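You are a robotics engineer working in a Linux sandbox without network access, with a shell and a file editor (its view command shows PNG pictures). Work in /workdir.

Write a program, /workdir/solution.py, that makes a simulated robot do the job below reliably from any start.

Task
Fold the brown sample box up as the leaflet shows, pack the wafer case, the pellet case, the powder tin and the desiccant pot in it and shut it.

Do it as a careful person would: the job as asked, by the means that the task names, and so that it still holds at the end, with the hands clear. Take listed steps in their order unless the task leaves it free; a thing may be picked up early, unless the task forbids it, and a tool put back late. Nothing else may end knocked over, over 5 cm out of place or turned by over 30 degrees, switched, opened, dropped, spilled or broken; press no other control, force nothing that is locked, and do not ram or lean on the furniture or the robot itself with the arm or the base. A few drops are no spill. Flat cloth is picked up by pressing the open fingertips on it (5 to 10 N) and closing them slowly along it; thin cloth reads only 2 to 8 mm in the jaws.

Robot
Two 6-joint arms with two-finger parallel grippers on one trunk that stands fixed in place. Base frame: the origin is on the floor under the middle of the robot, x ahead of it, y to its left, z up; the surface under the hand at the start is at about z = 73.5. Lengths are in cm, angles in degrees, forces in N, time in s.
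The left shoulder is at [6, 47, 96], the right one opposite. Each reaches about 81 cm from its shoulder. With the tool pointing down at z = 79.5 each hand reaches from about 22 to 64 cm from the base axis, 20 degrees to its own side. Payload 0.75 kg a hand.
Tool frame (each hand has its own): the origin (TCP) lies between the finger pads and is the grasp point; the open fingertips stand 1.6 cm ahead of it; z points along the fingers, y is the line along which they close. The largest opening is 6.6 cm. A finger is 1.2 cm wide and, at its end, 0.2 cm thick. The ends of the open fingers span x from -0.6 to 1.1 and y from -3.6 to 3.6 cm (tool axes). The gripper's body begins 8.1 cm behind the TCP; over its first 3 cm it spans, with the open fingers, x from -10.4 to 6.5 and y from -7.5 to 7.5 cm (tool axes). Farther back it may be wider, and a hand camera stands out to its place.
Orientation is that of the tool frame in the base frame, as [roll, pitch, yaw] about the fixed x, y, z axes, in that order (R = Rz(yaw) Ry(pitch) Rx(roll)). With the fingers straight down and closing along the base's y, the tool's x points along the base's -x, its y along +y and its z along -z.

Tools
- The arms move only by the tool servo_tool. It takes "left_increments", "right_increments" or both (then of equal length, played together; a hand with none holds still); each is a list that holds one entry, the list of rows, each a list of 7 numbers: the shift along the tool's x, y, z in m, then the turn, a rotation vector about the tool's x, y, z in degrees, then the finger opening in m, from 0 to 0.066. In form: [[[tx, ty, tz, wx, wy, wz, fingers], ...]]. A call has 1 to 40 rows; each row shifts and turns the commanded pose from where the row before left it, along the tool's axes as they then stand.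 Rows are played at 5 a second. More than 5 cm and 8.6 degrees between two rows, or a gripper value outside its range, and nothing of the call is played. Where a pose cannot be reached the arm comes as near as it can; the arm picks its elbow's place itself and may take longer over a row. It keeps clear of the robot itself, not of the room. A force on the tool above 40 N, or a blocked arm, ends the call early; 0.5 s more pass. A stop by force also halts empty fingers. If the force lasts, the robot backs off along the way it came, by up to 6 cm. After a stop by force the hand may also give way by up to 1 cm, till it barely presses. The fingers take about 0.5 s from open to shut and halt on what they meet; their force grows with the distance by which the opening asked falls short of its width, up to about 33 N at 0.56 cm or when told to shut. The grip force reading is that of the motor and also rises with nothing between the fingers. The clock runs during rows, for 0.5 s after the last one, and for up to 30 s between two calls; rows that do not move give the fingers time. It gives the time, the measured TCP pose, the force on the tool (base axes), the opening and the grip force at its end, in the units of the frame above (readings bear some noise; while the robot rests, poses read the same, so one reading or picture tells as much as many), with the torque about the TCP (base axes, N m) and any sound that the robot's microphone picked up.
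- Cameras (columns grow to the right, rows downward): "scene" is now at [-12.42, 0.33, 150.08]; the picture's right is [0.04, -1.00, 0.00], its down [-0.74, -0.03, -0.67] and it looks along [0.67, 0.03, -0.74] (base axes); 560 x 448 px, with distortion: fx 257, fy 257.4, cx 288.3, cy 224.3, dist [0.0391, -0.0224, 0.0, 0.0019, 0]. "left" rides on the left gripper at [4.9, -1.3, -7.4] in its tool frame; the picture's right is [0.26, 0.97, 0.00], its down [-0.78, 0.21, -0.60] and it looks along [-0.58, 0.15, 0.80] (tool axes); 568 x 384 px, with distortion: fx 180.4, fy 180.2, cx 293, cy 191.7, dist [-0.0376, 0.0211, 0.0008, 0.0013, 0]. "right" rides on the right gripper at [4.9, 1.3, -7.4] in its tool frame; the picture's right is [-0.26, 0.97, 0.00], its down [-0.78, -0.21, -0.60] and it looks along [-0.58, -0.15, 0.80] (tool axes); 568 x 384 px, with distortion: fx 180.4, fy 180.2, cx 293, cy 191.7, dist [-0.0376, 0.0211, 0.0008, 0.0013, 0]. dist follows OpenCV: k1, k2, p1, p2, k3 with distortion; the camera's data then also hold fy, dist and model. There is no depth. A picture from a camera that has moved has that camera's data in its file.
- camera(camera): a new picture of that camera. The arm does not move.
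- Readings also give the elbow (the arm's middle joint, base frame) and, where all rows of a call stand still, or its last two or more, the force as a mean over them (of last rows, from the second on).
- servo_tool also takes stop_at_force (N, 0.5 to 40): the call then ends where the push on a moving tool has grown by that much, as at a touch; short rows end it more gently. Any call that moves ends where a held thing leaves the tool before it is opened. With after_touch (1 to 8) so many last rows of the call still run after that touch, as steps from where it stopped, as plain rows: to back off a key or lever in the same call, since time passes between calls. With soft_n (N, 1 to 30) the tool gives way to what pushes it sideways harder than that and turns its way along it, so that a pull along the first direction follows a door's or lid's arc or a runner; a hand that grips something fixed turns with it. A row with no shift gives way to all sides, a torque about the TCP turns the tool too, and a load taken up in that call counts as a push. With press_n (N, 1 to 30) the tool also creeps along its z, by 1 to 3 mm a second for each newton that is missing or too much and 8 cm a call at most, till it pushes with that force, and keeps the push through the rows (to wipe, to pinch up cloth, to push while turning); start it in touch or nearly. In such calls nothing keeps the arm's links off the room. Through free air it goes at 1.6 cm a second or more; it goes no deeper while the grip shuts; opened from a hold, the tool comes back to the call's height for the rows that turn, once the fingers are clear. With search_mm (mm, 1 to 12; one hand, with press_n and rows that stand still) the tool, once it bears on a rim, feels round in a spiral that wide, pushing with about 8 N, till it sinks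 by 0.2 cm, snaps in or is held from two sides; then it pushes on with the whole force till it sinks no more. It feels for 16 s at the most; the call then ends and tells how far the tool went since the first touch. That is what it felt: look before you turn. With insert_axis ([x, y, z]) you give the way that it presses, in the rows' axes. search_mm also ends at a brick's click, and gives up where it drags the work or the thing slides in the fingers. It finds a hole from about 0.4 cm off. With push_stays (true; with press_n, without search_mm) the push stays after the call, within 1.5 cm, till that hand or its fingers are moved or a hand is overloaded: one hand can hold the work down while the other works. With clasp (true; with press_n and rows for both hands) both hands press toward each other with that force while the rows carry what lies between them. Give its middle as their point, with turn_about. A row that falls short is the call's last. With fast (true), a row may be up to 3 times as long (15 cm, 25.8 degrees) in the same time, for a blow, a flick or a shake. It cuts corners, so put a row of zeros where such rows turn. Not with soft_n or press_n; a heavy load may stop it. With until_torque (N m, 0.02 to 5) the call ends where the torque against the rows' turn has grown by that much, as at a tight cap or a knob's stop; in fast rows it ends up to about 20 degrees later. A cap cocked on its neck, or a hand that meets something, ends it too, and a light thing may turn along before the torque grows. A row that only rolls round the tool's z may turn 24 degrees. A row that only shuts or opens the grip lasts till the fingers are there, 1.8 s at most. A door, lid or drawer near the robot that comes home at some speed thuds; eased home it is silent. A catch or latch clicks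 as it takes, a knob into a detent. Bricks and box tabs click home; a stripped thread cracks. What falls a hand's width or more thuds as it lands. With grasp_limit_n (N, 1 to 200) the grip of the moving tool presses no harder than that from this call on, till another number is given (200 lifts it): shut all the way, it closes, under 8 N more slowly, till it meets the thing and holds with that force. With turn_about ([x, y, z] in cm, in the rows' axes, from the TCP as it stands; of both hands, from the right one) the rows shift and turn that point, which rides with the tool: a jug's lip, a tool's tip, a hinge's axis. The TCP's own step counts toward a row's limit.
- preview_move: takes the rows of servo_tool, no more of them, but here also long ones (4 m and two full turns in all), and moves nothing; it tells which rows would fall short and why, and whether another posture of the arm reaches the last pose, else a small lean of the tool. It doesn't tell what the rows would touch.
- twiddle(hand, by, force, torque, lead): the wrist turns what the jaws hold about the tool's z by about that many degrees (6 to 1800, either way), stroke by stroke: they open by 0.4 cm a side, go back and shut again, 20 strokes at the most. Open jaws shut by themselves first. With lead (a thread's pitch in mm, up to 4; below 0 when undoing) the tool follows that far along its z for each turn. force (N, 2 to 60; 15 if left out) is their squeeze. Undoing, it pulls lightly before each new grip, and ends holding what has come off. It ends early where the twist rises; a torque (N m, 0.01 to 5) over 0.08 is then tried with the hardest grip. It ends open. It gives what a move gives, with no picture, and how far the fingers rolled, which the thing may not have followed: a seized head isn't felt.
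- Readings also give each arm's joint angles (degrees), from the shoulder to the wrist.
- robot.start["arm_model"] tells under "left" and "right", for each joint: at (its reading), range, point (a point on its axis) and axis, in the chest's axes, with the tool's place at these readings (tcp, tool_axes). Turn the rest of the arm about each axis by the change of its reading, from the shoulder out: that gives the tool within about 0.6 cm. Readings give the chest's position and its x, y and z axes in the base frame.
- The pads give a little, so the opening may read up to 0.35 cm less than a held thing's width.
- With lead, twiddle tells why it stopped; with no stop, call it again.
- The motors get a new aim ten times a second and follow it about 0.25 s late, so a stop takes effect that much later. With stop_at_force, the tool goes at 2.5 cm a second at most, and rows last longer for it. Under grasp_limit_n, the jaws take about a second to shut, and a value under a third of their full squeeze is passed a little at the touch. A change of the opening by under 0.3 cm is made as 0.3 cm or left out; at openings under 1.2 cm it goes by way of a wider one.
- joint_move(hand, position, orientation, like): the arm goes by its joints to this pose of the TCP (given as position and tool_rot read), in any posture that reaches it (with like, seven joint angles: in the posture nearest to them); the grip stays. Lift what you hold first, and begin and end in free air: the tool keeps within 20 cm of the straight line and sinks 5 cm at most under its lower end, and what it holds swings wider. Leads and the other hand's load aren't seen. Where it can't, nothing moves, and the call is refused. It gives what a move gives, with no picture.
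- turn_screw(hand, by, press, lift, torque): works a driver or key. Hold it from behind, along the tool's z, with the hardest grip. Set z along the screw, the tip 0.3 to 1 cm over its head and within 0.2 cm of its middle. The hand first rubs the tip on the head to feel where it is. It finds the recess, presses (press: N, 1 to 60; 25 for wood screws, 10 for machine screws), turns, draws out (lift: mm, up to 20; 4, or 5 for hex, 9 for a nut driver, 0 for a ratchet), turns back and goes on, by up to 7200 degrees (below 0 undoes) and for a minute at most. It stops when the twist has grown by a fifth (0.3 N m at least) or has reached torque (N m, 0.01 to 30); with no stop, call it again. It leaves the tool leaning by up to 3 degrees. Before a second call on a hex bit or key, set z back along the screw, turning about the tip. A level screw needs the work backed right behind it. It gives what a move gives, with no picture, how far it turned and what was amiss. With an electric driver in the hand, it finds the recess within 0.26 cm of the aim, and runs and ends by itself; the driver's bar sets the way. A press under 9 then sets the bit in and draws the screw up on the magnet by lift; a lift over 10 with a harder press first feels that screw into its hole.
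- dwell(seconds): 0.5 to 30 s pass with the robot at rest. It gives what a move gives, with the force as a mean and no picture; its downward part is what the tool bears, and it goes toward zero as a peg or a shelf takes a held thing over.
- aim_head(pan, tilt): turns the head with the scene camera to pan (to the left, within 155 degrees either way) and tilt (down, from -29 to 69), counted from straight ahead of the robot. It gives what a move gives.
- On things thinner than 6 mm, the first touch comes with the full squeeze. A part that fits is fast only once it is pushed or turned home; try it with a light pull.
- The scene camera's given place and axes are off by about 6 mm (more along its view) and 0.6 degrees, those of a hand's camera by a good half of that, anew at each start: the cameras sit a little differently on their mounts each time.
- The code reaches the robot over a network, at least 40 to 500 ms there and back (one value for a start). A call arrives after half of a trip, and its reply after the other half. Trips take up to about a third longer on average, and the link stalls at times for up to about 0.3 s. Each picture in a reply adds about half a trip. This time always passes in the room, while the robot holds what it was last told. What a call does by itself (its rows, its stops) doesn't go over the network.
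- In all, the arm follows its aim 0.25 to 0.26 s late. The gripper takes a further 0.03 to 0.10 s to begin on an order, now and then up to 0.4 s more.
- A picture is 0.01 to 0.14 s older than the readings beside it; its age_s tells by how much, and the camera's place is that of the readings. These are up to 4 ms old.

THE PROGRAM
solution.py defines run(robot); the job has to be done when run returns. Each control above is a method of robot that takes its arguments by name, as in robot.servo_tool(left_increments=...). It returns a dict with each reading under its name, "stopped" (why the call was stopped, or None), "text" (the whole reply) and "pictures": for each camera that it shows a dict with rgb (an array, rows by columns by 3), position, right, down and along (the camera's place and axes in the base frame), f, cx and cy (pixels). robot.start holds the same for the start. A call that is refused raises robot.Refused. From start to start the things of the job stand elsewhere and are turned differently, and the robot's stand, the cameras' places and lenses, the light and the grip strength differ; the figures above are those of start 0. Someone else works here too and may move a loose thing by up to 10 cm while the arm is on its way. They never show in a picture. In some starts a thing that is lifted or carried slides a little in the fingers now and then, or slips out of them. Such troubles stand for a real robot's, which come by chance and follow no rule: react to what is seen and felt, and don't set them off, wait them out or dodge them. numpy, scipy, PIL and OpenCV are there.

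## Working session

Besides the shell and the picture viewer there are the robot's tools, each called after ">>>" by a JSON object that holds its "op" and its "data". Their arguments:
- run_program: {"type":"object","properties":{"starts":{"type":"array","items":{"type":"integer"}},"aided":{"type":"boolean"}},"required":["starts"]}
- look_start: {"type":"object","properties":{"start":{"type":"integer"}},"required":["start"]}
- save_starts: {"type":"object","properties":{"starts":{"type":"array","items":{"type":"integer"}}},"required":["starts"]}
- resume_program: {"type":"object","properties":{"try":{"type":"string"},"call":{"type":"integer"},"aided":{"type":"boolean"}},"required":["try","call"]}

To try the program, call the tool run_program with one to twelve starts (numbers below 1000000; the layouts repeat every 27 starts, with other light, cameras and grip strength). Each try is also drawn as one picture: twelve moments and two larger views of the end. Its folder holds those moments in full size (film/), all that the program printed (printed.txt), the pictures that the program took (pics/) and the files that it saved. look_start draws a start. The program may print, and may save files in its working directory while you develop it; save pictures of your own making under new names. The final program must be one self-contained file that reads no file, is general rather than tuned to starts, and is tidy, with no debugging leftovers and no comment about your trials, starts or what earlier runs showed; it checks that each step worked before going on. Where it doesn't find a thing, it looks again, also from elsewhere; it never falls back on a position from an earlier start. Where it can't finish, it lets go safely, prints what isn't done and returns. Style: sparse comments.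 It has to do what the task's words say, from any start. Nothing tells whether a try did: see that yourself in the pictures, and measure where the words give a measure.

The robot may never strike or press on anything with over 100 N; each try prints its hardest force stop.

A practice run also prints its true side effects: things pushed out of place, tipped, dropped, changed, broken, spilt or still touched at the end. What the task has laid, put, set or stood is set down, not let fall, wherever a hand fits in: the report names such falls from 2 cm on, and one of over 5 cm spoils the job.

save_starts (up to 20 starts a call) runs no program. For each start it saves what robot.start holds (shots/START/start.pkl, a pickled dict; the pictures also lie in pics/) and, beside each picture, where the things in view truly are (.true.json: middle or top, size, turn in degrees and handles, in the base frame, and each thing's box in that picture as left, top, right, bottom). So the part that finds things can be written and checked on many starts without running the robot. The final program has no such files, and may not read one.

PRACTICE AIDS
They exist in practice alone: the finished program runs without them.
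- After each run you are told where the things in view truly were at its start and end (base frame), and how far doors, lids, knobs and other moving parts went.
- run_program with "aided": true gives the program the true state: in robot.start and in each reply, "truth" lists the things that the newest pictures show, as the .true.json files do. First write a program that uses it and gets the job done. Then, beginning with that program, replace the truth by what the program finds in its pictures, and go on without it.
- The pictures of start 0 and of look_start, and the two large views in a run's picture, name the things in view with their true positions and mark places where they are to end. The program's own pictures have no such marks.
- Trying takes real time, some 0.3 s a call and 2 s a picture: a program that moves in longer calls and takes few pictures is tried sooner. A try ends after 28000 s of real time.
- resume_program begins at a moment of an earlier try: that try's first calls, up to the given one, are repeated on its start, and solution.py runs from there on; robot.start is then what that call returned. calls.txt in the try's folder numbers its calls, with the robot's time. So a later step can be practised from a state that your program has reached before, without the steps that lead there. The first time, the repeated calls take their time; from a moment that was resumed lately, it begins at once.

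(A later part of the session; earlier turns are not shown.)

>>> {"op": "run_program", "data": {"starts": [0], "aided": true}}

```text
start 0: the program ran to its end; ended at 21 s after 23 calls; force stops 0; side effects: none; picture: runs/003_start0/film.png
truly, at the start (base frame, cm): brown sample box middle [45.7, 13.5, 73.6], turned -169.0 degrees; wafer case middle [57.3, 34.9, 74.4], turned 119.0 degrees; brown sample box inside top [45.8, 13.4, 73.8], turned -169.0 degrees; pellet case middle [50.2, 45.4, 74.4], turned 161.0 degrees; powder tin middle [55.1, -35.4, 74.5], turned -173.0 degrees; desiccant pot middle [42.0, -20.1, 74.5], turned 95.0 degrees; brown sample box right lid wing middle [40.2, -7.9, 73.6], turned to 0.0 degrees (shut 90.0, open 0.0); brown sample box right back ear middle [37.3, 1.7, 73.6], turned to 0.0 degrees (shut 90.0, open 0.0); brown sample box lid middle [49.5, -5.7, 73.6], turned to 0.0 degrees (shut 90.0, open 0.0); brown sample box back wall middle [47.7, 3.6, 73.6], turned to -0.0 degrees (shut 90.0, open 0.0); brown sample box right side middle [35.4, 11.5, 73.6], turned to -0.0 degrees (shut 90.0, open 0.0); brown sample box lid flap middle [51.2, -14.7, 73.6], turned to 0.0 degrees (shut 90.0, open 0.0); brown sample box inner wall middle [42.8, 28.8, 73.6], turned to 0.0 degrees (shut 90.0, open 0.0); brown sample box wall top middle [43.3, 26.1, 73.6], turned to -0.0 degrees (shut 90.0, open 0.0); brown sample box front wall middle [43.8, 23.4, 73.6], turned to -0.0 degrees (shut 90.0, open 0.0); brown sample box right front ear middle [33.4, 21.6, 73.6], turned to -0.0 degrees (shut 90.0, open 0.0)
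truly, at the end (base frame, cm): brown sample box middle [45.7, 13.5, 73.6], turned -169.0 degrees; wafer case middle [57.3, 34.9, 74.4], turned 119.0 degrees; brown sample box inside top [45.8, 13.4, 73.8], turned -169.0 degrees; pellet case middle [50.2, 45.4, 74.4], turned 161.0 degrees; powder tin middle [55.1, -35.4, 74.5], turned -173.0 degrees; desiccant pot middle [42.0, -20.1, 74.5], turned 95.0 degrees; brown sample box inner wall middle [42.8, 28.8, 73.6], turned to 0.0 degrees (shut 90.0, open 0.0); brown sample box wall top middle [43.3, 26.1, 73.6], turned to -0.0 degrees (shut 90.0, open 0.0); brown sample box front wall middle [43.8, 23.4, 73.6], turned to -0.0 degrees (shut 90.0, open 0.0); brown sample box right front ear middle [33.4, 21.6, 73.6], turned to -0.0 degrees (shut 90.0, open 0.0); brown sample box left front ear middle [54.1, 25.6, 73.6], turned to -0.0 degrees (shut 90.0, open 0.0); relief valve middle [63.0, 61.5, 75.5], turned 180.0 degrees; column lid middle [56.1, 69.5, 74.5], turned 180.0 degrees
truly, parts that move: brown sample box right lid wing turns from 90 (shut) to 0 (open) degrees: 0 at the start, 0 to 0 on the way, 0 at the end; brown sample box right back ear turns from 90 (shut) to 0 (open) degrees: 0 at the start, 0 to 0 on the way, 0 at the end; brown sample box lid turns from 90 (shut) to 0 (open) degrees: 0 at the start, 0 to 0 on the way, 0 at the end; brown sample box back wall turns from 90 (shut) to 0 (open) degrees: -0 at the start, -0 to -0 on the way, -0 at the end; brown sample box right side turns from 90 (shut) to 0 (open) degrees: -0 at the start, -0 to -0 on the way, -0 at the end; brown sample box lid flap turns from 90 (shut) to 0 (open) degrees: 0 at the start, 0 to 0 on the way, 0 at the end; brown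 sample box inner wall turns from 90 (shut) to 0 (open) degrees: 0 at the start, 0 to 0 on the way, 0 at the end; brown sample box wall top turns from 90 (shut) to 0 (open) degrees: -0 at the start, -0 to -0 on the way, -0 at the end
[]
cmd right [40. 10. 88.] [180. -30. 180.]
time: 15.8
left_position: [34.97, 44.93, 104.87]
left_tool_rot: [-179.6, -0.3, -179.7]
left_contact_force: [2.9, 0.2, 1.0]
left_wrist_torque: [0.02, 0.08, 0.03]
left_finger_gap: 6.6
left_grasp_force: 0.0
left_joint angles: [3.8, -12.7, 0.0, 106.1, 0.4, 87.0, 4.0]
left_elbow: [5.2, 47.09, 126.61]
right_position: [34.15, -9.56, 87.32]
right_tool_rot: [-179.4, -23.4, 179.5]
right_contact_force: [8.6, 7.4, -1.3]
right_wrist_torque: [-0.04, 0.13, 0.02]
right_finger_gap: 6.6
right_grasp_force: 0.1
right_joint angles: [46.1, 39.6, 0.0, 69.3, 16.4, 88.2, 43.5]
right_elbow: [22.41, -29.91, 115.31]
right joints allow a turn about the tool's z of: [130.0, -210.0]
chest position: [0.01, 0.0, 96.0]
chest axes: [[1.0, 0.0, 0.0], [0.0, 1.0, 0.0], [0.0, 0.0, 1.0]]
head pan, tilt: [2.2, 47.8]
[]
cmd right [42. -5. 88.] [180. -30. 180.]
time: 17.4
left_position: [34.96, 44.93, 104.87]
left_tool_rot: [-179.6, -0.3, -179.7]
left_contact_force: [3.9, -0.1, 0.5]
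left_wrist_torque: [0.03, 0.1, 0.02]
left_finger_gap: 6.6
left_grasp_force: 0.0
left_joint angles: [3.8, -12.8, 0.0, 106.1, 0.4, 87.0, 4.0]
left_elbow: [5.2, 47.09, 126.61]
right_position: [36.22, -24.55, 87.68]
right_tool_rot: [179.9, -23.5, 179.7]
right_contact_force: [7.3, 3.4, -1.2]
right_wrist_torque: [0.02, 0.18, -0.05]
right_finger_gap: 6.6
right_grasp_force: 0.0
right_joint angles: [30.4, 25.0, 0.0, 94.3, 12.0, 81.4, 26.6]
right_elbow: [21.62, -37.88, 120.7]
right joints allow a turn about the tool's z of: [140.0, -200.0]
chest position: [0.01, 0.0, 96.0]
chest axes: [[1.0, 0.0, 0.0], [0.0, 1.0, 0.0], [0.0, 0.0, 1.0]]
head pan, tilt: [2.2, 47.8]
[]
cmd right [ 35. -45. 105.] [180.   0. 180.]
time: 20.6
left_position: [34.95, 44.93, 104.87]
left_tool_rot: [-179.6, -0.3, -179.7]
left_contact_force: [2.0, -0.4, 0.4]
left_wrist_torque: [0.0, 0.07, -0.02]
left_finger_gap: 6.6
left_grasp_force: 0.0
left_joint angles: [3.8, -12.8, 0.0, 106.1, 0.4, 87.0, 4.0]
left_elbow: [5.2, 47.09, 126.61]
right_position: [26.77, -64.54, 103.53]
right_tool_rot: [178.7, 7.1, 179.6]
right_contact_force: [-3.2, 2.3, -2.9]
right_wrist_torque: [-0.13, -0.01, -0.02]
right_finger_gap: 6.6
right_grasp_force: 0.0
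right_joint angles: [-44.5, -19.1, 0.0, 114.8, 5.9, 80.2, -45.0]
right_elbow: [3.0, -44.1, 126.3]
right joints allow a turn about the tool's z of: [220.0, -130.0]
chest position: [0.01, 0.0, 96.0]
chest axes: [[1.0, 0.0, 0.0], [0.0, 1.0, 0.0], [0.0, 0.0, 1.0]]
head pan, tilt: [2.2, 47.8]
[]
```

```bash
cd /workdir; ls runs/*; ls runs/003_start0/pics; cat runs/003_start0/calls.txt; grep -E "^cmd|right_position|right_tool_rot|stop|short|reach" runs/003_start0/printed.txt; head -40 runs/003_start0/printed.txt
```

```text
calls.txt
film
film.png
pics
printed.txt
solution.py
000_left.json
000_left.png
000_right.json
000_right.png
000_scene.json
000_scene.png
003_right.json
003_right.png
005_right.json
005_right.png
008_right.json
008_right.png
010_right.json
010_right.png
012_right.json
012_right.png
014_right.json
014_right.png
017_right.json
017_right.png
019_right.json
019_right.png
022_right.json
022_right.png
024_right.json
024_right.png
026_scene.json
026_scene.png
1 1.4 s servo_tool
2 3.0 s servo_tool
3 3.1 s camera
4 4.0 s servo_tool
5 4.1 s camera
6 5.7 s servo_tool
7 5.8 s camera
8 7.1 s servo_tool
9 7.2 s camera
10 9.1 s servo_tool
11 9.2 s camera
12 10.5 s servo_tool
13 10.7 s camera
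14 11.8 s servo_tool
15 11.9 s camera
16 14.1 s servo_tool
17 14.2 s camera
18 15.8 s servo_tool
19 15.9 s camera
20 17.4 s servo_tool
21 17.5 s camera
22 20.6 s servo_tool
23 20.7 s camera
cmd left [ 35.  45. 105.] [180.   0. 180.]
right_position: [34.44, -7.46, 98.13]
right_tool_rot: [-179.2, -0.5, -179.9]
cmd right [48.  5. 92.] [180.  20. 180.]
right_position: [43.35, 0.62, 94.43]
right_tool_rot: [180.0, 12.9, -180.0]
right hand out of reach, approached as far as the arm can: row 4 (row 4: the arm is stretched; short by 3.0 cm and 3.0 degrees)
cmd right [52. 13. 94.] [180.  20. 180.]
right_position: [43.36, 0.63, 94.41]
right_tool_rot: [180.0, 12.9, -180.0]
right hand out of reach, approached as far as the arm can: row 1 (row 1: the arm is stretched; short by 3.1 cm and 0.0 degrees)
cmd right [52.  3. 94.] [180.  20. 180.]
right_position: [43.17, -9.44, 93.28]
right_tool_rot: [-179.1, 12.4, 179.9]
cmd right [52. -5. 94.] [180.  20. 180.]
right_position: [43.15, -17.4, 93.65]
right_tool_rot: [-179.4, 12.3, -180.0]
cmd right [54. 13. 84.] [180.  20. 180.]
right_position: [43.75, 0.49, 84.17]
right_tool_rot: [-179.9, 12.9, -179.6]
cmd right [54.  3. 84.] [180.  20. 180.]
right_position: [43.82, -9.51, 83.06]
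right_tool_rot: [-179.2, 12.1, 179.8]
cmd right [54. -5. 84.] [180.  20. 180.]
right_position: [43.93, -17.45, 83.41]
right_tool_rot: [-179.4, 12.2, 179.8]
cmd right [40. 20. 88.] [180. -30. 180.]
right_position: [34.49, 0.55, 88.14]
right_tool_rot: [179.8, -22.2, -180.0]
right hand out of reach, approached as far as the arm can: row 6 (row 6: joint 2 at its end (1 is at the shoulder); short by 1.1 cm and 2.0 degrees)
cmd right [40. 10. 88.] [180. -30. 180.]
right_position: [34.15, -9.56, 87.32]
right_tool_rot: [-179.4, -23.4, 179.5]
cmd right [42. -5. 88.] [180. -30. 180.]
right_position: [36.22, -24.55, 87.68]
right_tool_rot: [179.9, -23.5, 179.7]
cmd right [ 35. -45. 105.] [180.   0. 180.]
right_position: [26.77, -64.54, 103.53]
right_tool_rot: [178.7, 7.1, 179.6]
cmd left [ 35.  45. 105.] [180.   0. 180.]
time: 1.4
left_position: [35.11, 44.95, 104.91]
left_tool_rot: [-179.7, -0.3, -179.7]
left_contact_force: [5.7, -1.0, 2.9]
left_wrist_torque: [0.1, 0.12, -0.03]
left_finger_gap: 6.6
left_grasp_force: 0.0
left_joint angles: [3.8, -12.5, 0.0, 105.7, 0.3, 87.1, 4.1]
left_elbow: [5.32, 46.99, 126.61]
right_position: [34.44, -7.46, 98.13]
right_tool_rot: [-179.2, -0.5, -179.9]
right_contact_force: [2.3, 2.2, 1.9]
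right_wrist_torque: [-0.05, 0.14, -0.01]
right_finger_gap: 6.6
right_grasp_force: 0.1
right_joint angles: [54.3, 27.3, 0.0, 66.1, 0.0, 87.5, 54.1]
right_elbow: [17.09, -31.5, 119.89]
left joints allow a turn about the tool's z of: [170.0, -170.0]
chest position: [0.01, 0.0, 96.0]
chest axes: [[1.0, 0.0, 0.0], [0.0, 1.0, 0.0], [0.0, 0.0, 1.0]]
head pan, tilt: [2.2, 47.8]
[]
cmd right [48.  5. 92.] [180.  20. 180.]
time: 3.0
left_position: [35.03, 44.95, 104.9]
left_tool_rot: [-179.7, -0.3, -179.7]
left_contact_force: [5.8, -1.0, 2.9]
left_wrist_torque: [0.07, 0.21, -0.04]
left_finger_gap: 6.6
left_grasp_force: 0.1
left_joint angles: [3.8, -12.6, 0.0, 105.8, 0.4, 87.1, 4.0]
left_elbow: [5.32, 46.99, 126.61]
right_position: [43.35, 0.62, 94.43]
right_tool_rot: [180.0, 12.9, -180.0]
right_contact_force: [0.3, 0.2, 2.1]
right_wrist_torque: [-0.04, 0.12, 0.0]
right_finger_gap: 6.6
right_grasp_force: 0.0
right_joint angles: [55.4, 60.0, 0.0, 14.3, -10.7, 98.1, 53.1]
```

View /workdir/runs/003_start0/film.png

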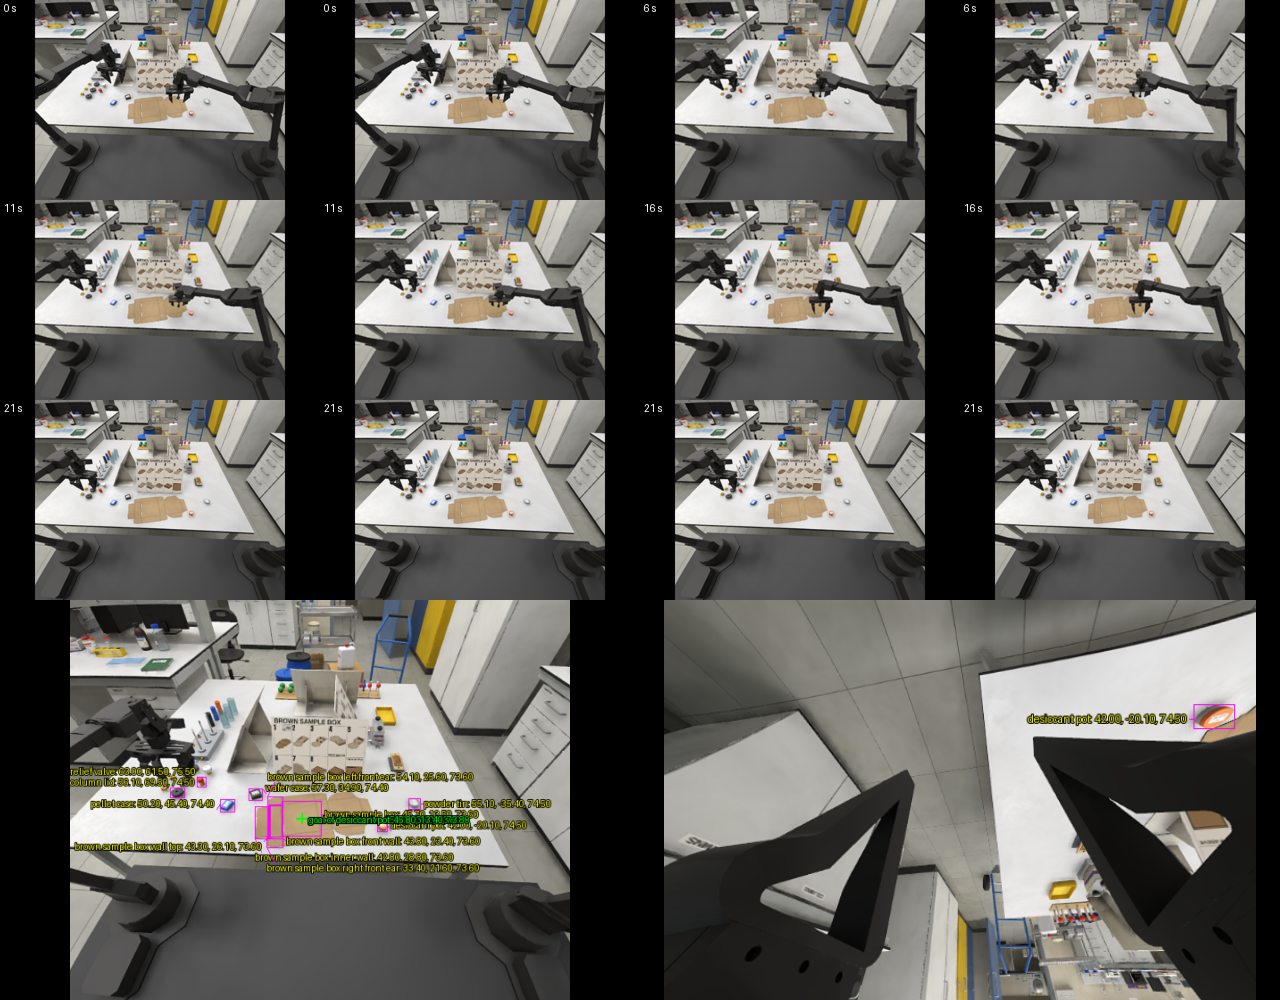

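```bash
cd /workdir; python3 - <<'E'
import cv2, numpy as np
n=['003','008','012','014','017','019']
ims=[cv2.rotate(cv2.imread(f'runs/003_start0/pics/{i}_right.png'),cv2.ROTATE_180) for i in n]
cv2.imwrite('v/a.png',np.vstack([np.hstack(ims[:3]),np.hstack(ims[3:])]))
E
```

```text
(no output)
```

View /workdir/v/a.png

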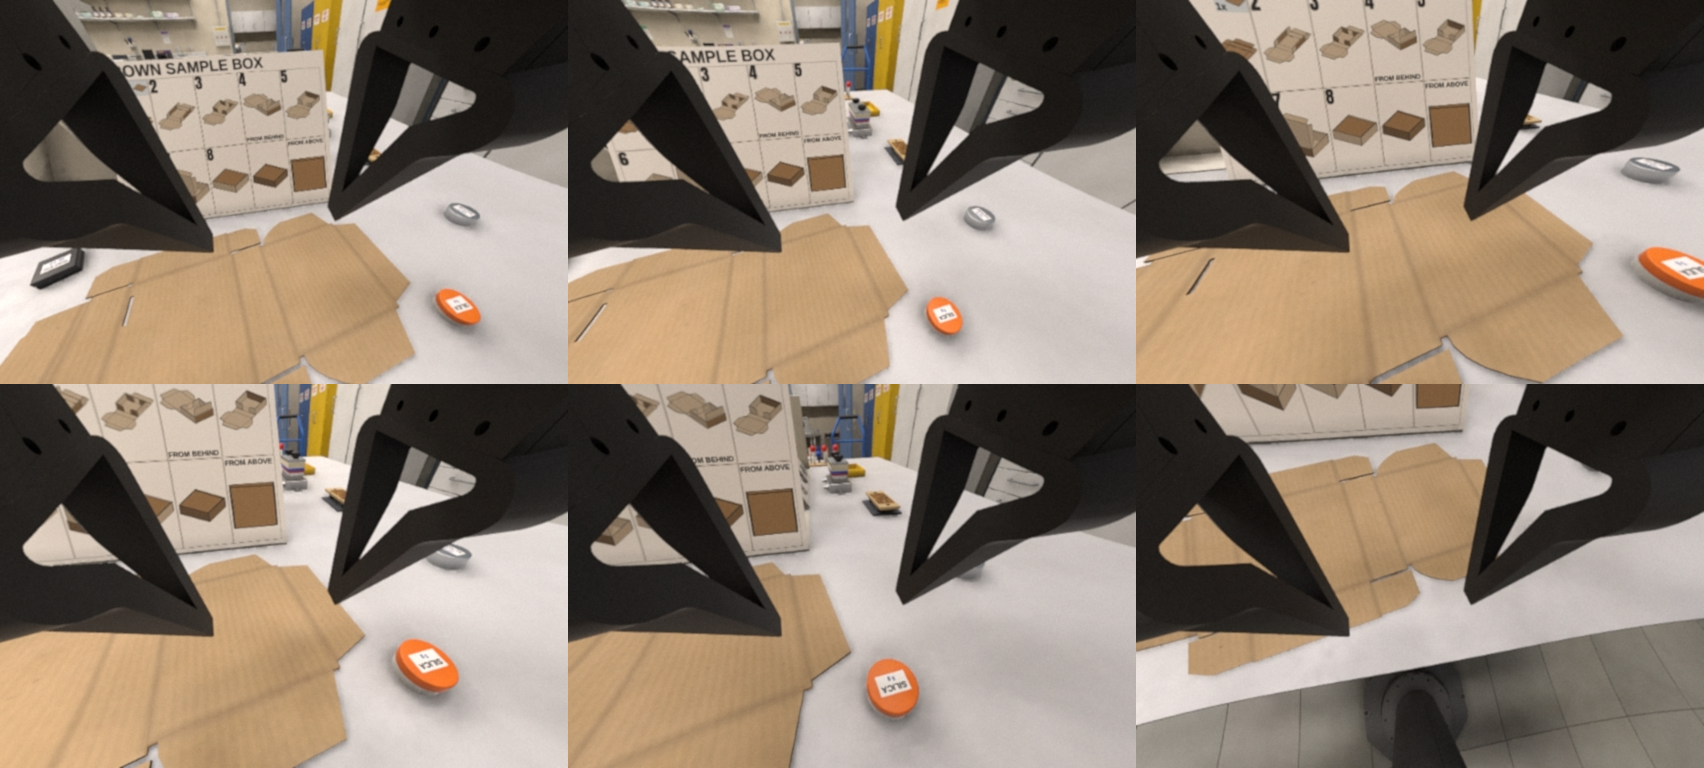

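```bash
cd /workdir; cat > kin0.py <<'E'
import pickle, numpy as np
from scipy.spatial.transform import Rotation as Rot
np.set_printoptions(precision=3, suppress=True)
for s in (0,1,5):
  d=pickle.load(open(f'shots/{s}/start.pkl','rb'))
  for side in ('left','right'):
    m=d['arm_model'][side]
    P=np.array(m['point']);A=np.array(m['axis']);q=np.array(m['at']);tcp=np.array(m['tcp']);T=np.array(m['tool_axes']).T
    # unwind to zero
    for j in range(7):
        if not A[j].any(): continue
        R=Rot.from_rotvec(-q[j]*A[j]/np.linalg.norm(A[j]),degrees=True).as_matrix()
        for k in range(j+1,7):
            P[k]=P[j]+R@(P[k]-P[j]);A[k]=R@A[k]
        tcp=P[j]+R@(tcp-P[j]);T=R@T
    print(side);print(np.hstack([P,A]));print(tcp);print(T)
E
python3 kin0.py | head -60
```

```text
left
[[ 6.    47.    -4.8    0.     0.    -1.   ]
 [ 6.    47.     0.    -0.     1.     0.   ]
 [ 6.    47.     0.     0.     0.     0.   ]
 [11.959 47.    29.998 -0.     1.     0.   ]
 [11.953 46.996 49.996 -0.     0.    -1.   ]
 [11.96  46.999 59.993 -0.     1.     0.   ]
 [11.957 47.005 70.465  0.     0.    -1.   ]]
[11.955 47.004 79.966]
[[ 1.     0.001 -0.001]
 [-0.001  1.    -0.   ]
 [ 0.001  0.     1.   ]]
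right
[[  6.    -47.     -4.8     0.      0.      1.   ]
 [  6.    -47.      0.      0.      1.      0.   ]
 [  6.    -47.      0.      0.      0.      0.   ]
 [ 11.955 -47.005  29.996   0.      1.      0.   ]
 [ 11.955 -47.     50.002  -0.      0.      1.   ]
 [ 11.955 -46.999  59.994   0.      1.     -0.   ]
 [ 11.953 -47.001  70.465  -0.      0.      1.   ]]
[ 11.94  -46.995  79.966]
[[ 1.    -0.001 -0.001]
 [ 0.001  1.     0.   ]
 [ 0.001 -0.     1.   ]]
left
[[ 6.    47.    -4.81   0.     0.    -1.   ]
 [ 6.    47.    -0.     0.     1.     0.   ]
 [ 6.    47.    -0.     0.     0.     0.   ]
 [11.959 46.999 30.     0.     1.     0.   ]
 [11.964 47.006 50.002 -0.    -0.    -1.   ]
 [11.963 47.002 59.993  0.     1.    -0.   ]
 [11.959 46.999 70.464  0.     0.    -1.   ]]
[11.95  46.999 79.966]
[[ 1.     0.001 -0.001]
 [-0.001  1.    -0.   ]
 [ 0.001 -0.     1.   ]]
right
[[  6.    -47.     -4.8     0.      0.      1.   ]
 [  6.    -47.      0.     -0.      1.      0.   ]
 [  6.    -47.      0.      0.      0.      0.   ]
 [ 11.956 -47.002  29.997  -0.      1.      0.   ]
 [ 11.95  -47.002  49.995   0.      0.      1.   ]
 [ 11.952 -46.994  60.001  -0.      1.     -0.   ]
 [ 11.956 -47.003  70.473  -0.     -0.      1.   ]]
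[ 11.948 -46.998  79.975]
[[ 1.    -0.001 -0.001]
 [ 0.001  1.    -0.   ]
 [ 0.001  0.     1.   ]]
left
[[ 6.    47.    -4.8    0.     0.    -1.   ]
 [ 6.    47.     0.     0.     1.     0.   ]
 [ 6.    47.     0.     0.     0.     0.   ]
 [11.958 47.004 30.002  0.     1.     0.   ]
 [11.961 47.    50.005 -0.    -0.    -1.   ]
 [11.963 47.003 59.997  0.     1.    -0.   ]
 [11.96  47.005 70.468 -0.    -0.    -1.   ]]
[11.959 47.002 79.968]
[[ 1.     0.001 -0.001]
 [-0.001  1.     0.   ]
 [ 0.001 -0.     1.   ]]
```

```bash
cd /workdir; cat > kin.py <<'E'
import numpy as np
from scipy.spatial.transform import Rotation as Rot
def rx(a):
    c,s=np.cos(np.radians(a)),np.sin(np.radians(a)); return np.array([[1,0,0],[0,c,-s],[0,s,c]])
def ry(a):
    c,s=np.cos(np.radians(a)),np.sin(np.radians(a)); return np.array([[c,0,s],[0,1,0],[-s,0,c]])
def rz(a):
    c,s=np.cos(np.radians(a)),np.sin(np.radians(a)); return np.array([[c,-s,0],[s,c,0],[0,0,1]])
def rpy(a): return rz(a[2])@ry(a[1])@rx(a[0])
SG={'left':-1,'right':1}
UP=np.hypot(5.955,30); OFF=np.degrees(np.arctan2(5.955,30))
def fk(side,q):
    s=SG[side]; q1,q2,_,q3,q4,q5,q6=q
    p=np.array([6,-47*s,96.]); R=rz(s*q1)@ry(q2)
    e=p+R@[5.955,0,30]; R=R@ry(q3)@rz(s*q4)
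    w=e+R@[0,0,30]; R=R@ry(q5)@rz(s*q6)
    return w+R@[0,0,19.97],R,e,w
def ik(side,p,R):
    s=SG[side]; w=np.array(p)-19.97*R[:,2]-[6,-47*s,96]
    a=np.degrees(np.arctan2(w[1],w[0])); r=np.hypot(w[0],w[1]); d=np.linalg.norm(w)
    c=(d*d-UP*UP-900)/(60*UP)
    if abs(c)>1: return None
    el=np.degrees(np.arccos(c))
    q2=np.degrees(np.arctan2(r,w[2]))-np.degrees(np.arctan2(30*np.sin(np.radians(el)),UP+30*c))-OFF
    q3=el+OFF
    M=(rz(a)@ry(q2+q3)).T@R
    q5=np.degrees(np.arccos(np.clip(M[2,2],-1,1))); q4=np.degrees(np.arctan2(M[1,2],M[0,2])); q6=np.degrees(np.arctan2(M[2,1],-M[2,0]))
    return np.array([s*a,q2,0,q3,s*q4,q5,s*q6])
LO=np.array([-175,-104,-1,2,-175,-105,-175]);HI=np.array([175,70,1,178,175,126,175])
def margin(side,p,R):
    q=ik(side,p,R)
    if q is None: return -99
    m=np.minimum(q-LO,HI-q); m[2]=99; m[3]=q[3]-OFF
    return m.min()
if __name__=='__main__':
    np.set_printoptions(precision=2,suppress=True)
    print(fk('left',[24.74, 6.13, 0.0, 82.97, 0.08, 91.8, 24.56])[:2])
    print(ik('right',[34.15, -9.56, 87.32],rpy([-179.4, -23.4, 179.5])))
    print(ik('left',[41.25, 30.71, 105.68],rpy([179.7, -0.8, 179.8])))
    # reach with tool tilted radially outward at z=75
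    for z in (75,79,85):
      for t in (0,15,30,45,60,75,90):
        ok=[r for r in np.arange(15,85,.5) if margin('right',[6+r,-47,z],ry(-t)@rpy([180,0,180]))>3]
        print(z,t,ok[0],ok[-1])
E
python3 kin.py
```

```text
(array([ 41.23,  30.73, 105.7 ]), array([[-1.  ,  0.  , -0.01],
       [ 0.  ,  1.  ,  0.01],
       [ 0.01,  0.01, -1.  ]]))
[46.16 39.58  0.   69.25 16.37 88.22 43.56]
[24.77  6.15  0.   82.98  0.06 91.73 24.57]
75 0 15.0 59.0
75 15 27.0 64.0
75 30 46.0 68.0
75 45 62.5 71.0Traceback (most recent call last):
  File "/workdir/kin.py", line 44, in <module>
    print(z,t,ok[0],ok[-1])
              ~~^^^
IndexError: list index out of range
```

```bash
cd /workdir; python3 - <<'E'
import re
s=open('kin.py').read()
s=s.replace("""def margin(side,p,R):
    q=ik(side,p,R)
    if q is None: return -99
    m=np.minimum(q-LO,HI-q); m[2]=99; m[3]=q[3]-OFF
    return m.min()""","""def flip(q):
    w=lambda a:(a+360)%360-180
    return np.array([q[0],q[1],0,q[3],w(q[4]),-q[5],w(q[6])])
def margin(side,p,R):
    q=ik(side,p,R)
    if q is None: return -99
    if abs(q[4])>90: q=flip(q)
    m=np.minimum(q-LO,HI-q); m[2]=99; m[3]=q[3]-OFF
    return m.min()""").replace("print(z,t,ok[0],ok[-1])","print(z,t,ok[:1],ok[-1:])")
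open('kin.py','w').write(s)
E
python3 kin.py | tail -21
cat > cam.py <<'E'
import numpy as np, cv2, json
def load(path):
    c=json.load(open(path+'.json')); c={k:(np.array(v) if isinstance(v,list) else v) for k,v in c.items()}
    c['rgb']=cv2.imread(path+'.png')[:,:,::-1].copy(); return c
def K(c): return np.array([[c['f'],0,c['cx']],[0,c['fy'],c['cy']],[0,0,1.]])
def Rc(c):
    R=np.array([c['right'],c['down'],c['along']],float); u,_,v=np.linalg.svd(R); return u@v
def rays(c,px):
    n=cv2.undistortPoints(np.array(px,float).reshape(-1,1,2),K(c),np.array(c['dist'],float)).reshape(-1,2)
    return np.c_[n,np.ones(len(n))]@Rc(c)
def plane(c,px,z):
    d=rays(c,px); return c['position']+d*((z-c['position'][2])/d[:,2])[:,None]
def proj(c,P):
    X=(np.array(P,float).reshape(-1,3)-c['position'])@Rc(c).T
    x=X[:,0]/X[:,2];y=X[:,1]/X[:,2];r=x*x+y*y;k1,k2,p1,p2,k3=c['dist']
    f=1+k1*r+k2*r*r+k3*r**3
    return np.c_[c['f']*(x*f+2*p1*x*y+p2*(r+2*x*x))+c['cx'],c['fy']*(y*f+p1*(r+2*y*y)+2*p2*x*y)+c['cy']]
def warp(c,o,ex,ey,w,h):
    u,v=np.meshgrid(np.arange(w),np.arange(h))
    P=np.array(o)+u[...,None]*np.array(ex)+v[...,None]*np.array(ey)
    m=proj(c,P.reshape(-1,3)).reshape(h,w,2).astype(np.float32)
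    return cv2.remap(c['rgb'],m[...,0],m[...,1],cv2.INTER_CUBIC)
E
python3 - <<'E'
from cam import *
c=load('runs/003_start0/pics/026_scene')
print(plane(c,[[229,207],[333,210],[130,283],[430,294],[280,288]],73.5))
ims=[]
for s in range(27):
    c=load(f'shots/{s}/pics/000_scene')
    im=warp(c,[100,80,73.5],[0,-.4,0],[-.4,0,0],400,225)
    for x in (20,30,40,50,60,70): cv2.line(im,(0,int((100-x)/.4)),(6,int((100-x)/.4)),(255,0,0))
    cv2.circle(im,(int(33/.4),int(94/.4)),int(59/.4),(0,0,255));cv2.circle(im,(int(127/.4),int(94/.4)),int(59/.4),(0,0,255))
    cv2.putText(im,str(s),(5,15),0,.5,(255,0,0),2)
    ims.append(im[:,:,::-1])
ims.append(ims[0]*0)
cv2.imwrite('v/a.png',np.vstack([np.hstack(ims[i*4:i*4+4]) for i in range(7)]))
E
```

```text
75 0 [np.float64(15.0)] [np.float64(59.0)]
75 15 [np.float64(15.0)] [np.float64(64.0)]
75 30 [np.float64(15.0)] [np.float64(68.0)]
75 45 [np.float64(18.5)] [np.float64(71.0)]
75 60 [np.float64(26.0)] [np.float64(71.5)]
75 75 [np.float64(34.5)] [np.float64(69.5)]
75 90 [np.float64(43.5)] [np.float64(62.0)]
79 0 [np.float64(15.0)] [np.float64(59.5)]
79 15 [np.float64(15.0)] [np.float64(64.5)]
79 30 [np.float64(15.0)] [np.float64(69.0)]
79 45 [np.float64(16.5)] [np.float64(72.5)]
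79 60 [np.float64(24.0)] [np.float64(74.0)]
79 75 [np.float64(32.5)] [np.float64(73.0)]
79 90 [np.float64(42.0)] [np.float64(68.5)]
85 0 [np.float64(15.0)] [np.float64(59.5)]
85 15 [np.float64(15.0)] [np.float64(65.0)]
85 30 [np.float64(15.0)] [np.float64(69.5)]
85 45 [np.float64(15.0)] [np.float64(73.5)]
85 60 [np.float64(19.5)] [np.float64(76.0)]
85 75 [np.float64(28.5)] [np.float64(76.5)]
85 90 [np.float64(38.5)] [np.float64(74.0)]
[[ 65.92350176  28.76130463  73.5       ]
 [ 65.82002972 -15.53556202  73.5       ]
 [ 28.78653039  54.34695933  73.5       ]
 [ 28.71897233 -43.32727073  73.5       ]
 [ 28.71406547   4.65403984  73.5       ]]
```

View /workdir/v/a.png

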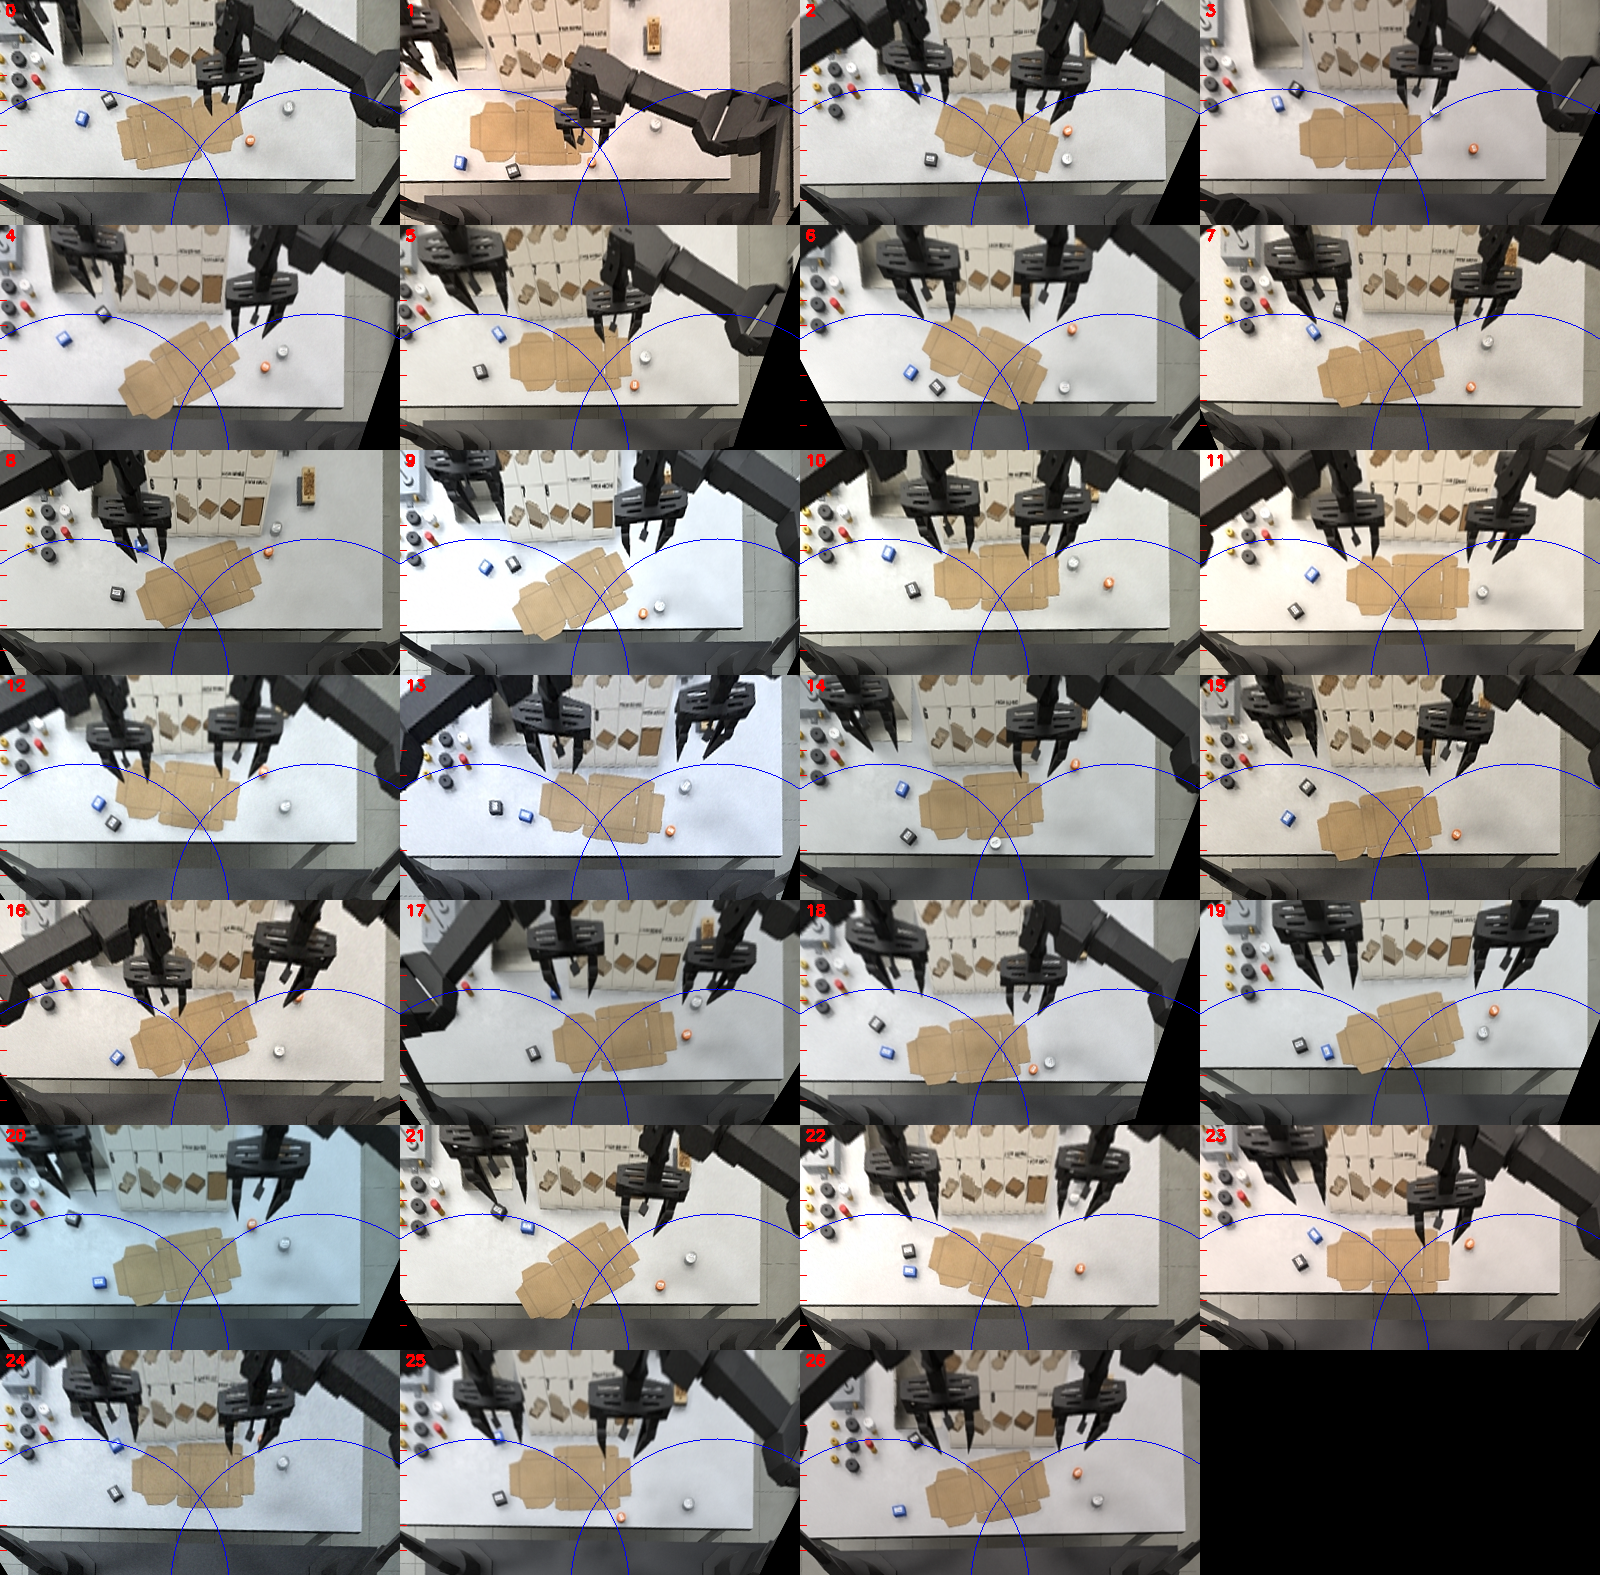

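```bash
cd /workdir; cat > exp1.py <<'E'
class Arm:
    def __init__(s, robot, name):
        s.r, s.name = robot, name
        s.sync(robot.start); s.g = 6.6
    def sync(s, st):
        s.p = np.array(st[s.name+'_position'], float); s.R = rpy(st[s.name+'_tool_rot'])
    def rows(s, p, R, g=None, v=3.0, w=8.0):
        g = s.g if g is None else g
        rv = Rot.from_matrix(s.R.T @ R).as_rotvec(degrees=True)
        n = int(max(1, np.ceil(np.linalg.norm(p-s.p)/v), np.ceil(np.linalg.norm(rv)/w)))
        out = []; d = (p-s.p)/n
        for i in range(n):
            out.append([*(s.R.T@d/100), *(rv/n), g/100])
            s.R = s.R @ Rot.from_rotvec(rv/n, degrees=True).as_matrix(); s.p = s.p+d
        s.g = g
        return [[float(x) for x in r] for r in out]
    def go(s, p, R, g=None, **k):
        rows = s.rows(np.array(p, float), R, g, **k)
        o = s.r.servo_tool(**{s.name+'_increments': [rows]})
        print('cmd', s.name, s.p.round(2), Rot.from_matrix(s.R).as_euler('xyz', degrees=True).round(1), o[s.name+'_position'], o[s.name+'_tool_rot'], margin(s.name,s.p,s.R))
        if 'out of reach' in o['text']: print('SHORT'); s.sync(o)
        return o

def run(robot):
    L, R = Arm(robot, 'left'), Arm(robot, 'right')
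    down = rpy([180, 0, 180])
    o=robot.preview_move(left_increments=[[[0,0,0.05,0,0,0,0.066]]]); print(o)
    R.go([35,-35,105], down)
    for z in (97, 84):
        for y in (26, 18, 10, 2):
            L.go([60 if z>90 else 57, y, z+2], rz(-20)@ry(-55)@down)
            robot.camera(camera='left')
        L.go([50,10,100], rz(-20)@ry(-55)@down)
    L.go([40,40,105], down)
    for z in (97, 84):
        for y in (-12, -4, 4):
            R.go([60 if z>90 else 57, y, z+2], rz(25)@ry(-55)@down)
            robot.camera(camera='right')
        R.go([50,-10,100], rz(25)@ry(-55)@down)
    R.go([35,-45,105], down)
    print(robot.aim_head(pan=5,tilt=48)['text'])
E
(sed '/^if __name__/,$d' kin.py; cat exp1.py) > solution.py
```

```text
(no output)
```

>>> {"op": "run_program", "data": {"starts": [0]}}

```text
start 0: the program ran to its end; ended at 42 s after 37 calls; force stops 0; side effects: none; picture: runs/004_start0/film.png
truly, at the start (base frame, cm): brown sample box middle [45.7, 13.5, 73.6], turned -169.0 degrees; wafer case middle [57.3, 34.9, 74.4], turned 119.0 degrees; brown sample box inside top [45.8, 13.4, 73.8], turned -169.0 degrees; pellet case middle [50.2, 45.4, 74.4], turned 161.0 degrees; powder tin middle [55.1, -35.4, 74.5], turned -173.0 degrees; desiccant pot middle [42.0, -20.1, 74.5], turned 95.0 degrees; brown sample box right lid wing middle [40.2, -7.9, 73.6], turned to 0.0 degrees (shut 90.0, open 0.0); brown sample box right back ear middle [37.3, 1.7, 73.6], turned to 0.0 degrees (shut 90.0, open 0.0); brown sample box lid middle [49.5, -5.7, 73.6], turned to 0.0 degrees (shut 90.0, open 0.0); brown sample box back wall middle [47.7, 3.6, 73.6], turned to -0.0 degrees (shut 90.0, open 0.0); brown sample box right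 side middle [35.4, 11.5, 73.6], turned to -0.0 degrees (shut 90.0, open 0.0); brown sample box lid flap middle [51.2, -14.7, 73.6], turned to 0.0 degrees (shut 90.0, open 0.0); brown sample box inner wall middle [42.8, 28.8, 73.6], turned to 0.0 degrees (shut 90.0, open 0.0); brown sample box wall top middle [43.3, 26.1, 73.6], turned to -0.0 degrees (shut 90.0, open 0.0); brown sample box front wall middle [43.8, 23.4, 73.6], turned to -0.0 degrees (shut 90.0, open 0.0); brown sample box right front ear middle [33.4, 21.6, 73.6], turned to -0.0 degrees (shut 90.0, open 0.0)
truly, at the end (base frame, cm): brown sample box middle [45.7, 13.5, 73.6], turned -169.0 degrees; wafer case middle [57.3, 34.9, 74.4], turned 119.0 degrees; brown sample box inside top [45.8, 13.4, 73.8], turned -169.0 degrees; pellet case middle [50.2, 45.4, 74.4], turned 161.0 degrees; powder tin middle [55.1, -35.4, 74.5], turned -173.0 degrees; desiccant pot middle [42.0, -20.1, 74.5], turned 95.0 degrees; brown sample box inner wall middle [42.8, 28.8, 73.6], turned to 0.0 degrees (shut 90.0, open 0.0); brown sample box wall top middle [43.3, 26.1, 73.6], turned to -0.0 degrees (shut 90.0, open 0.0); brown sample box front wall middle [43.8, 23.4, 73.6], turned to -0.0 degrees (shut 90.0, open 0.0); brown sample box right front ear middle [33.4, 21.6, 73.6], turned to -0.0 degrees (shut 90.0, open 0.0); brown sample box left front ear middle [54.1, 25.6, 73.6], turned to -0.0 degrees (shut 90.0, open 0.0); brown sample box right side middle [35.4, 11.5, 73.6], turned to -0.0 degrees (shut 90.0, open 0.0); brown sample box left side middle [56.1, 15.6, 73.6], turned to -0.0 degrees (shut 90.0, open 0.0); relief valve middle [63.0, 61.5, 75.5], turned 180.0 degrees
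truly, parts that move: brown sample box right lid wing turns from 90 (shut) to 0 (open) degrees: 0 at the start, 0 to 0 on the way, 0 at the end; brown sample box right back ear turns from 90 (shut) to 0 (open) degrees: 0 at the start, 0 to 0 on the way, 0 at the end; brown sample box lid turns from 90 (shut) to 0 (open) degrees: 0 at the start, 0 to 0 on the way, 0 at the end; brown sample box back wall turns from 90 (shut) to 0 (open) degrees: -0 at the start, -0 to -0 on the way, -0 at the end; brown sample box right side turns from 90 (shut) to 0 (open) degrees: -0 at the start, -0 to -0 on the way, -0 at the end; brown sample box lid flap turns from 90 (shut) to 0 (open) degrees: 0 at the start, 0 to 0 on the way, 0 at the end; brown sample box inner wall turns from 90 (shut) to 0 (open) degrees: 0 at the start, 0 to 0 on the way, 0 at the end; brown sample box wall top turns from 90 (shut) to 0 (open) degrees: -0 at the start, -0 to -0 on the way, -0 at the end
 left [60.  2. 99.] [180.  55. 160.] [59.77, 1.95, 98.81] [179.3, 54.8, 159.4] 25.40051755214902
cmd left [ 50.  10. 100.] [180.  55. 160.] [50.32, 9.91, 98.93] [178.8, 54.2, 159.5] 52.44531308213262
cmd left [57. 26. 86.] [180.  55. 160.] [57.19, 25.93, 86.36] [-179.2, 55.3, 161.0] 42.837303035690184
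cmd left [57. 18. 86.] [180.  55. 160.] [56.79, 18.04, 85.95] [179.6, 54.7, 159.2] 37.875557462213386
cmd left [57. 10. 86.] [180.  55. 160.] [56.89, 10.17, 85.88] [179.4, 54.9, 159.2] 30.891331476352278
cmd left [57.  2. 86.] [180.  55. 160.] [56.76, 2.08, 85.88] [179.3, 54.9, 159.2] 21.191201240007594
cmd left [ 50.  10. 100.] [180.  55. 160.] [50.04, 9.7, 99.03] [179.0, 54.6, 159.1] 52.44531308213259
cmd left [ 40.  40. 105.] [180.   0. 180.] [39.98, 39.81, 104.47] [-179.9, -0.1, -179.5] 38.380284010137245
cmd right [ 60. -12.  99.] [ 180.   55. -155.] [60.06, -12.46, 98.89] [179.1, 54.2, -156.0] 41.3883911802646
cmd right [60. -4. 99.] [ 180.   55. -155.] [59.98, -4.1, 99.11] [179.0, 54.7, -155.5] 30.527590212134818
cmd right [60.  4. 99.] [ 180.   55. -155.] [60.01, 3.71, 99.17] [179.3, 54.9, -155.4] -99
SHORT
cmd right [ 50. -10. 100.] [ 180.   55. -155.] [50.11, -10.01, 98.98] [180.0, 54.3, -155.2] 53.46563004146995
cmd right [ 57. -12.  86.] [ 180.   55. -155.] [56.74, -12.31, 86.2] [179.5, 55.0, -155.8] 33.43030388209442
cmd right [57. -4. 86.] [ 180.   55. -155.] [56.66, -4.19, 86.1] [-179.6, 55.1, -154.4] 24.97243691527963
cmd right [57.  4. 86.] [ 180.   55. -155.] [56.88, 3.83, 86.1] [-179.3, 55.0, -154.4] 12.170522458048133
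cmd right [ 50. -10. 100.] [ 180.   55. -155.] [49.92, -9.99, 99.0] [-179.2, 54.4, -154.6] 53.46563004146995
cmd right [ 35. -45. 105.] [180.   0. 180.] [34.71, -45.22, 104.23] [179.3, -0.4, -180.0] 39.06185706234672
time: 42.0
left_position: [39.97, 39.8, 104.79]
left_tool_rot: [-179.7, -0.2, 180.0]
left_contact_force: [-0.1, -0.6, -0.6]
left_wrist_torque: [0.03, 0.0, 0.0]
left_finger_gap: 6.6
left_grasp_force: 0.1
left_joint angles: [11.8, -2.2, 0.0, 95.0, 0.4, 87.4, 11.7]
left_elbow: [10.7, 45.99, 126.23]
right_position: [34.64, -45.21, 104.31]
right_tool_rot: [179.3, -0.5, -180.0]
right_contact_force: [0.9, -0.2, -4.0]
right_wrist_torque: [0.03, -0.16, 0.03]
right_finger_gap: 6.6
right_grasp_force: 0.0
right_joint angles: [3.0, -13.2, 0.0, 107.5, 0.7, 86.2, 3.0]
right_elbow: [4.99, -47.09, 126.61]
chest position: [0.01, 0.0, 96.0]
chest axes: [[1.0, 0.0, 0.0], [0.0, 1.0, 0.0], [0.0, 0.0, 1.0]]
head pan, tilt: [5.0, 48.0]
```

```bash
cd /workdir; head -3 runs/004_start0/printed.txt; python3 - <<'E'
import cv2, numpy as np, glob
from cam import *
fs=sorted(f[:-4] for f in glob.glob('runs/004_start0/pics/*.png'))[3:]
print(fs)
ims=[cv2.rotate(cv2.imread(f+'.png'),cv2.ROTATE_180) for f in fs if 'scene' not in f]
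ims+= [ims[0]*0]*3
cv2.imwrite('v/a.png',np.vstack([np.hstack(ims[i*3:i*3+3]) for i in range(5)]))
E
```

```text
{'stopped': None, 'text': 'every row is in reach', 'every row is in reach': '', 'pictures': {}}
cmd right [ 35. -35. 105.] [180.   0. 180.] [35.15, -34.84, 104.73] [179.5, 0.0, 179.8] 39.02287941961495
cmd left [60. 26. 99.] [180.  55. 160.] [59.79, 26.04, 99.43] [179.9, 54.7, 159.9] 53.26261174452635
['runs/004_start0/pics/004_left', 'runs/004_start0/pics/007_left', 'runs/004_start0/pics/009_left', 'runs/004_start0/pics/011_left', 'runs/004_start0/pics/015_left', 'runs/004_start0/pics/017_left', 'runs/004_start0/pics/020_left', 'runs/004_start0/pics/022_left', 'runs/004_start0/pics/027_right', 'runs/004_start0/pics/029_right', 'runs/004_start0/pics/032_right', 'runs/004_start0/pics/035_right', 'runs/004_start0/pics/038_right', 'runs/004_start0/pics/040_right']
```

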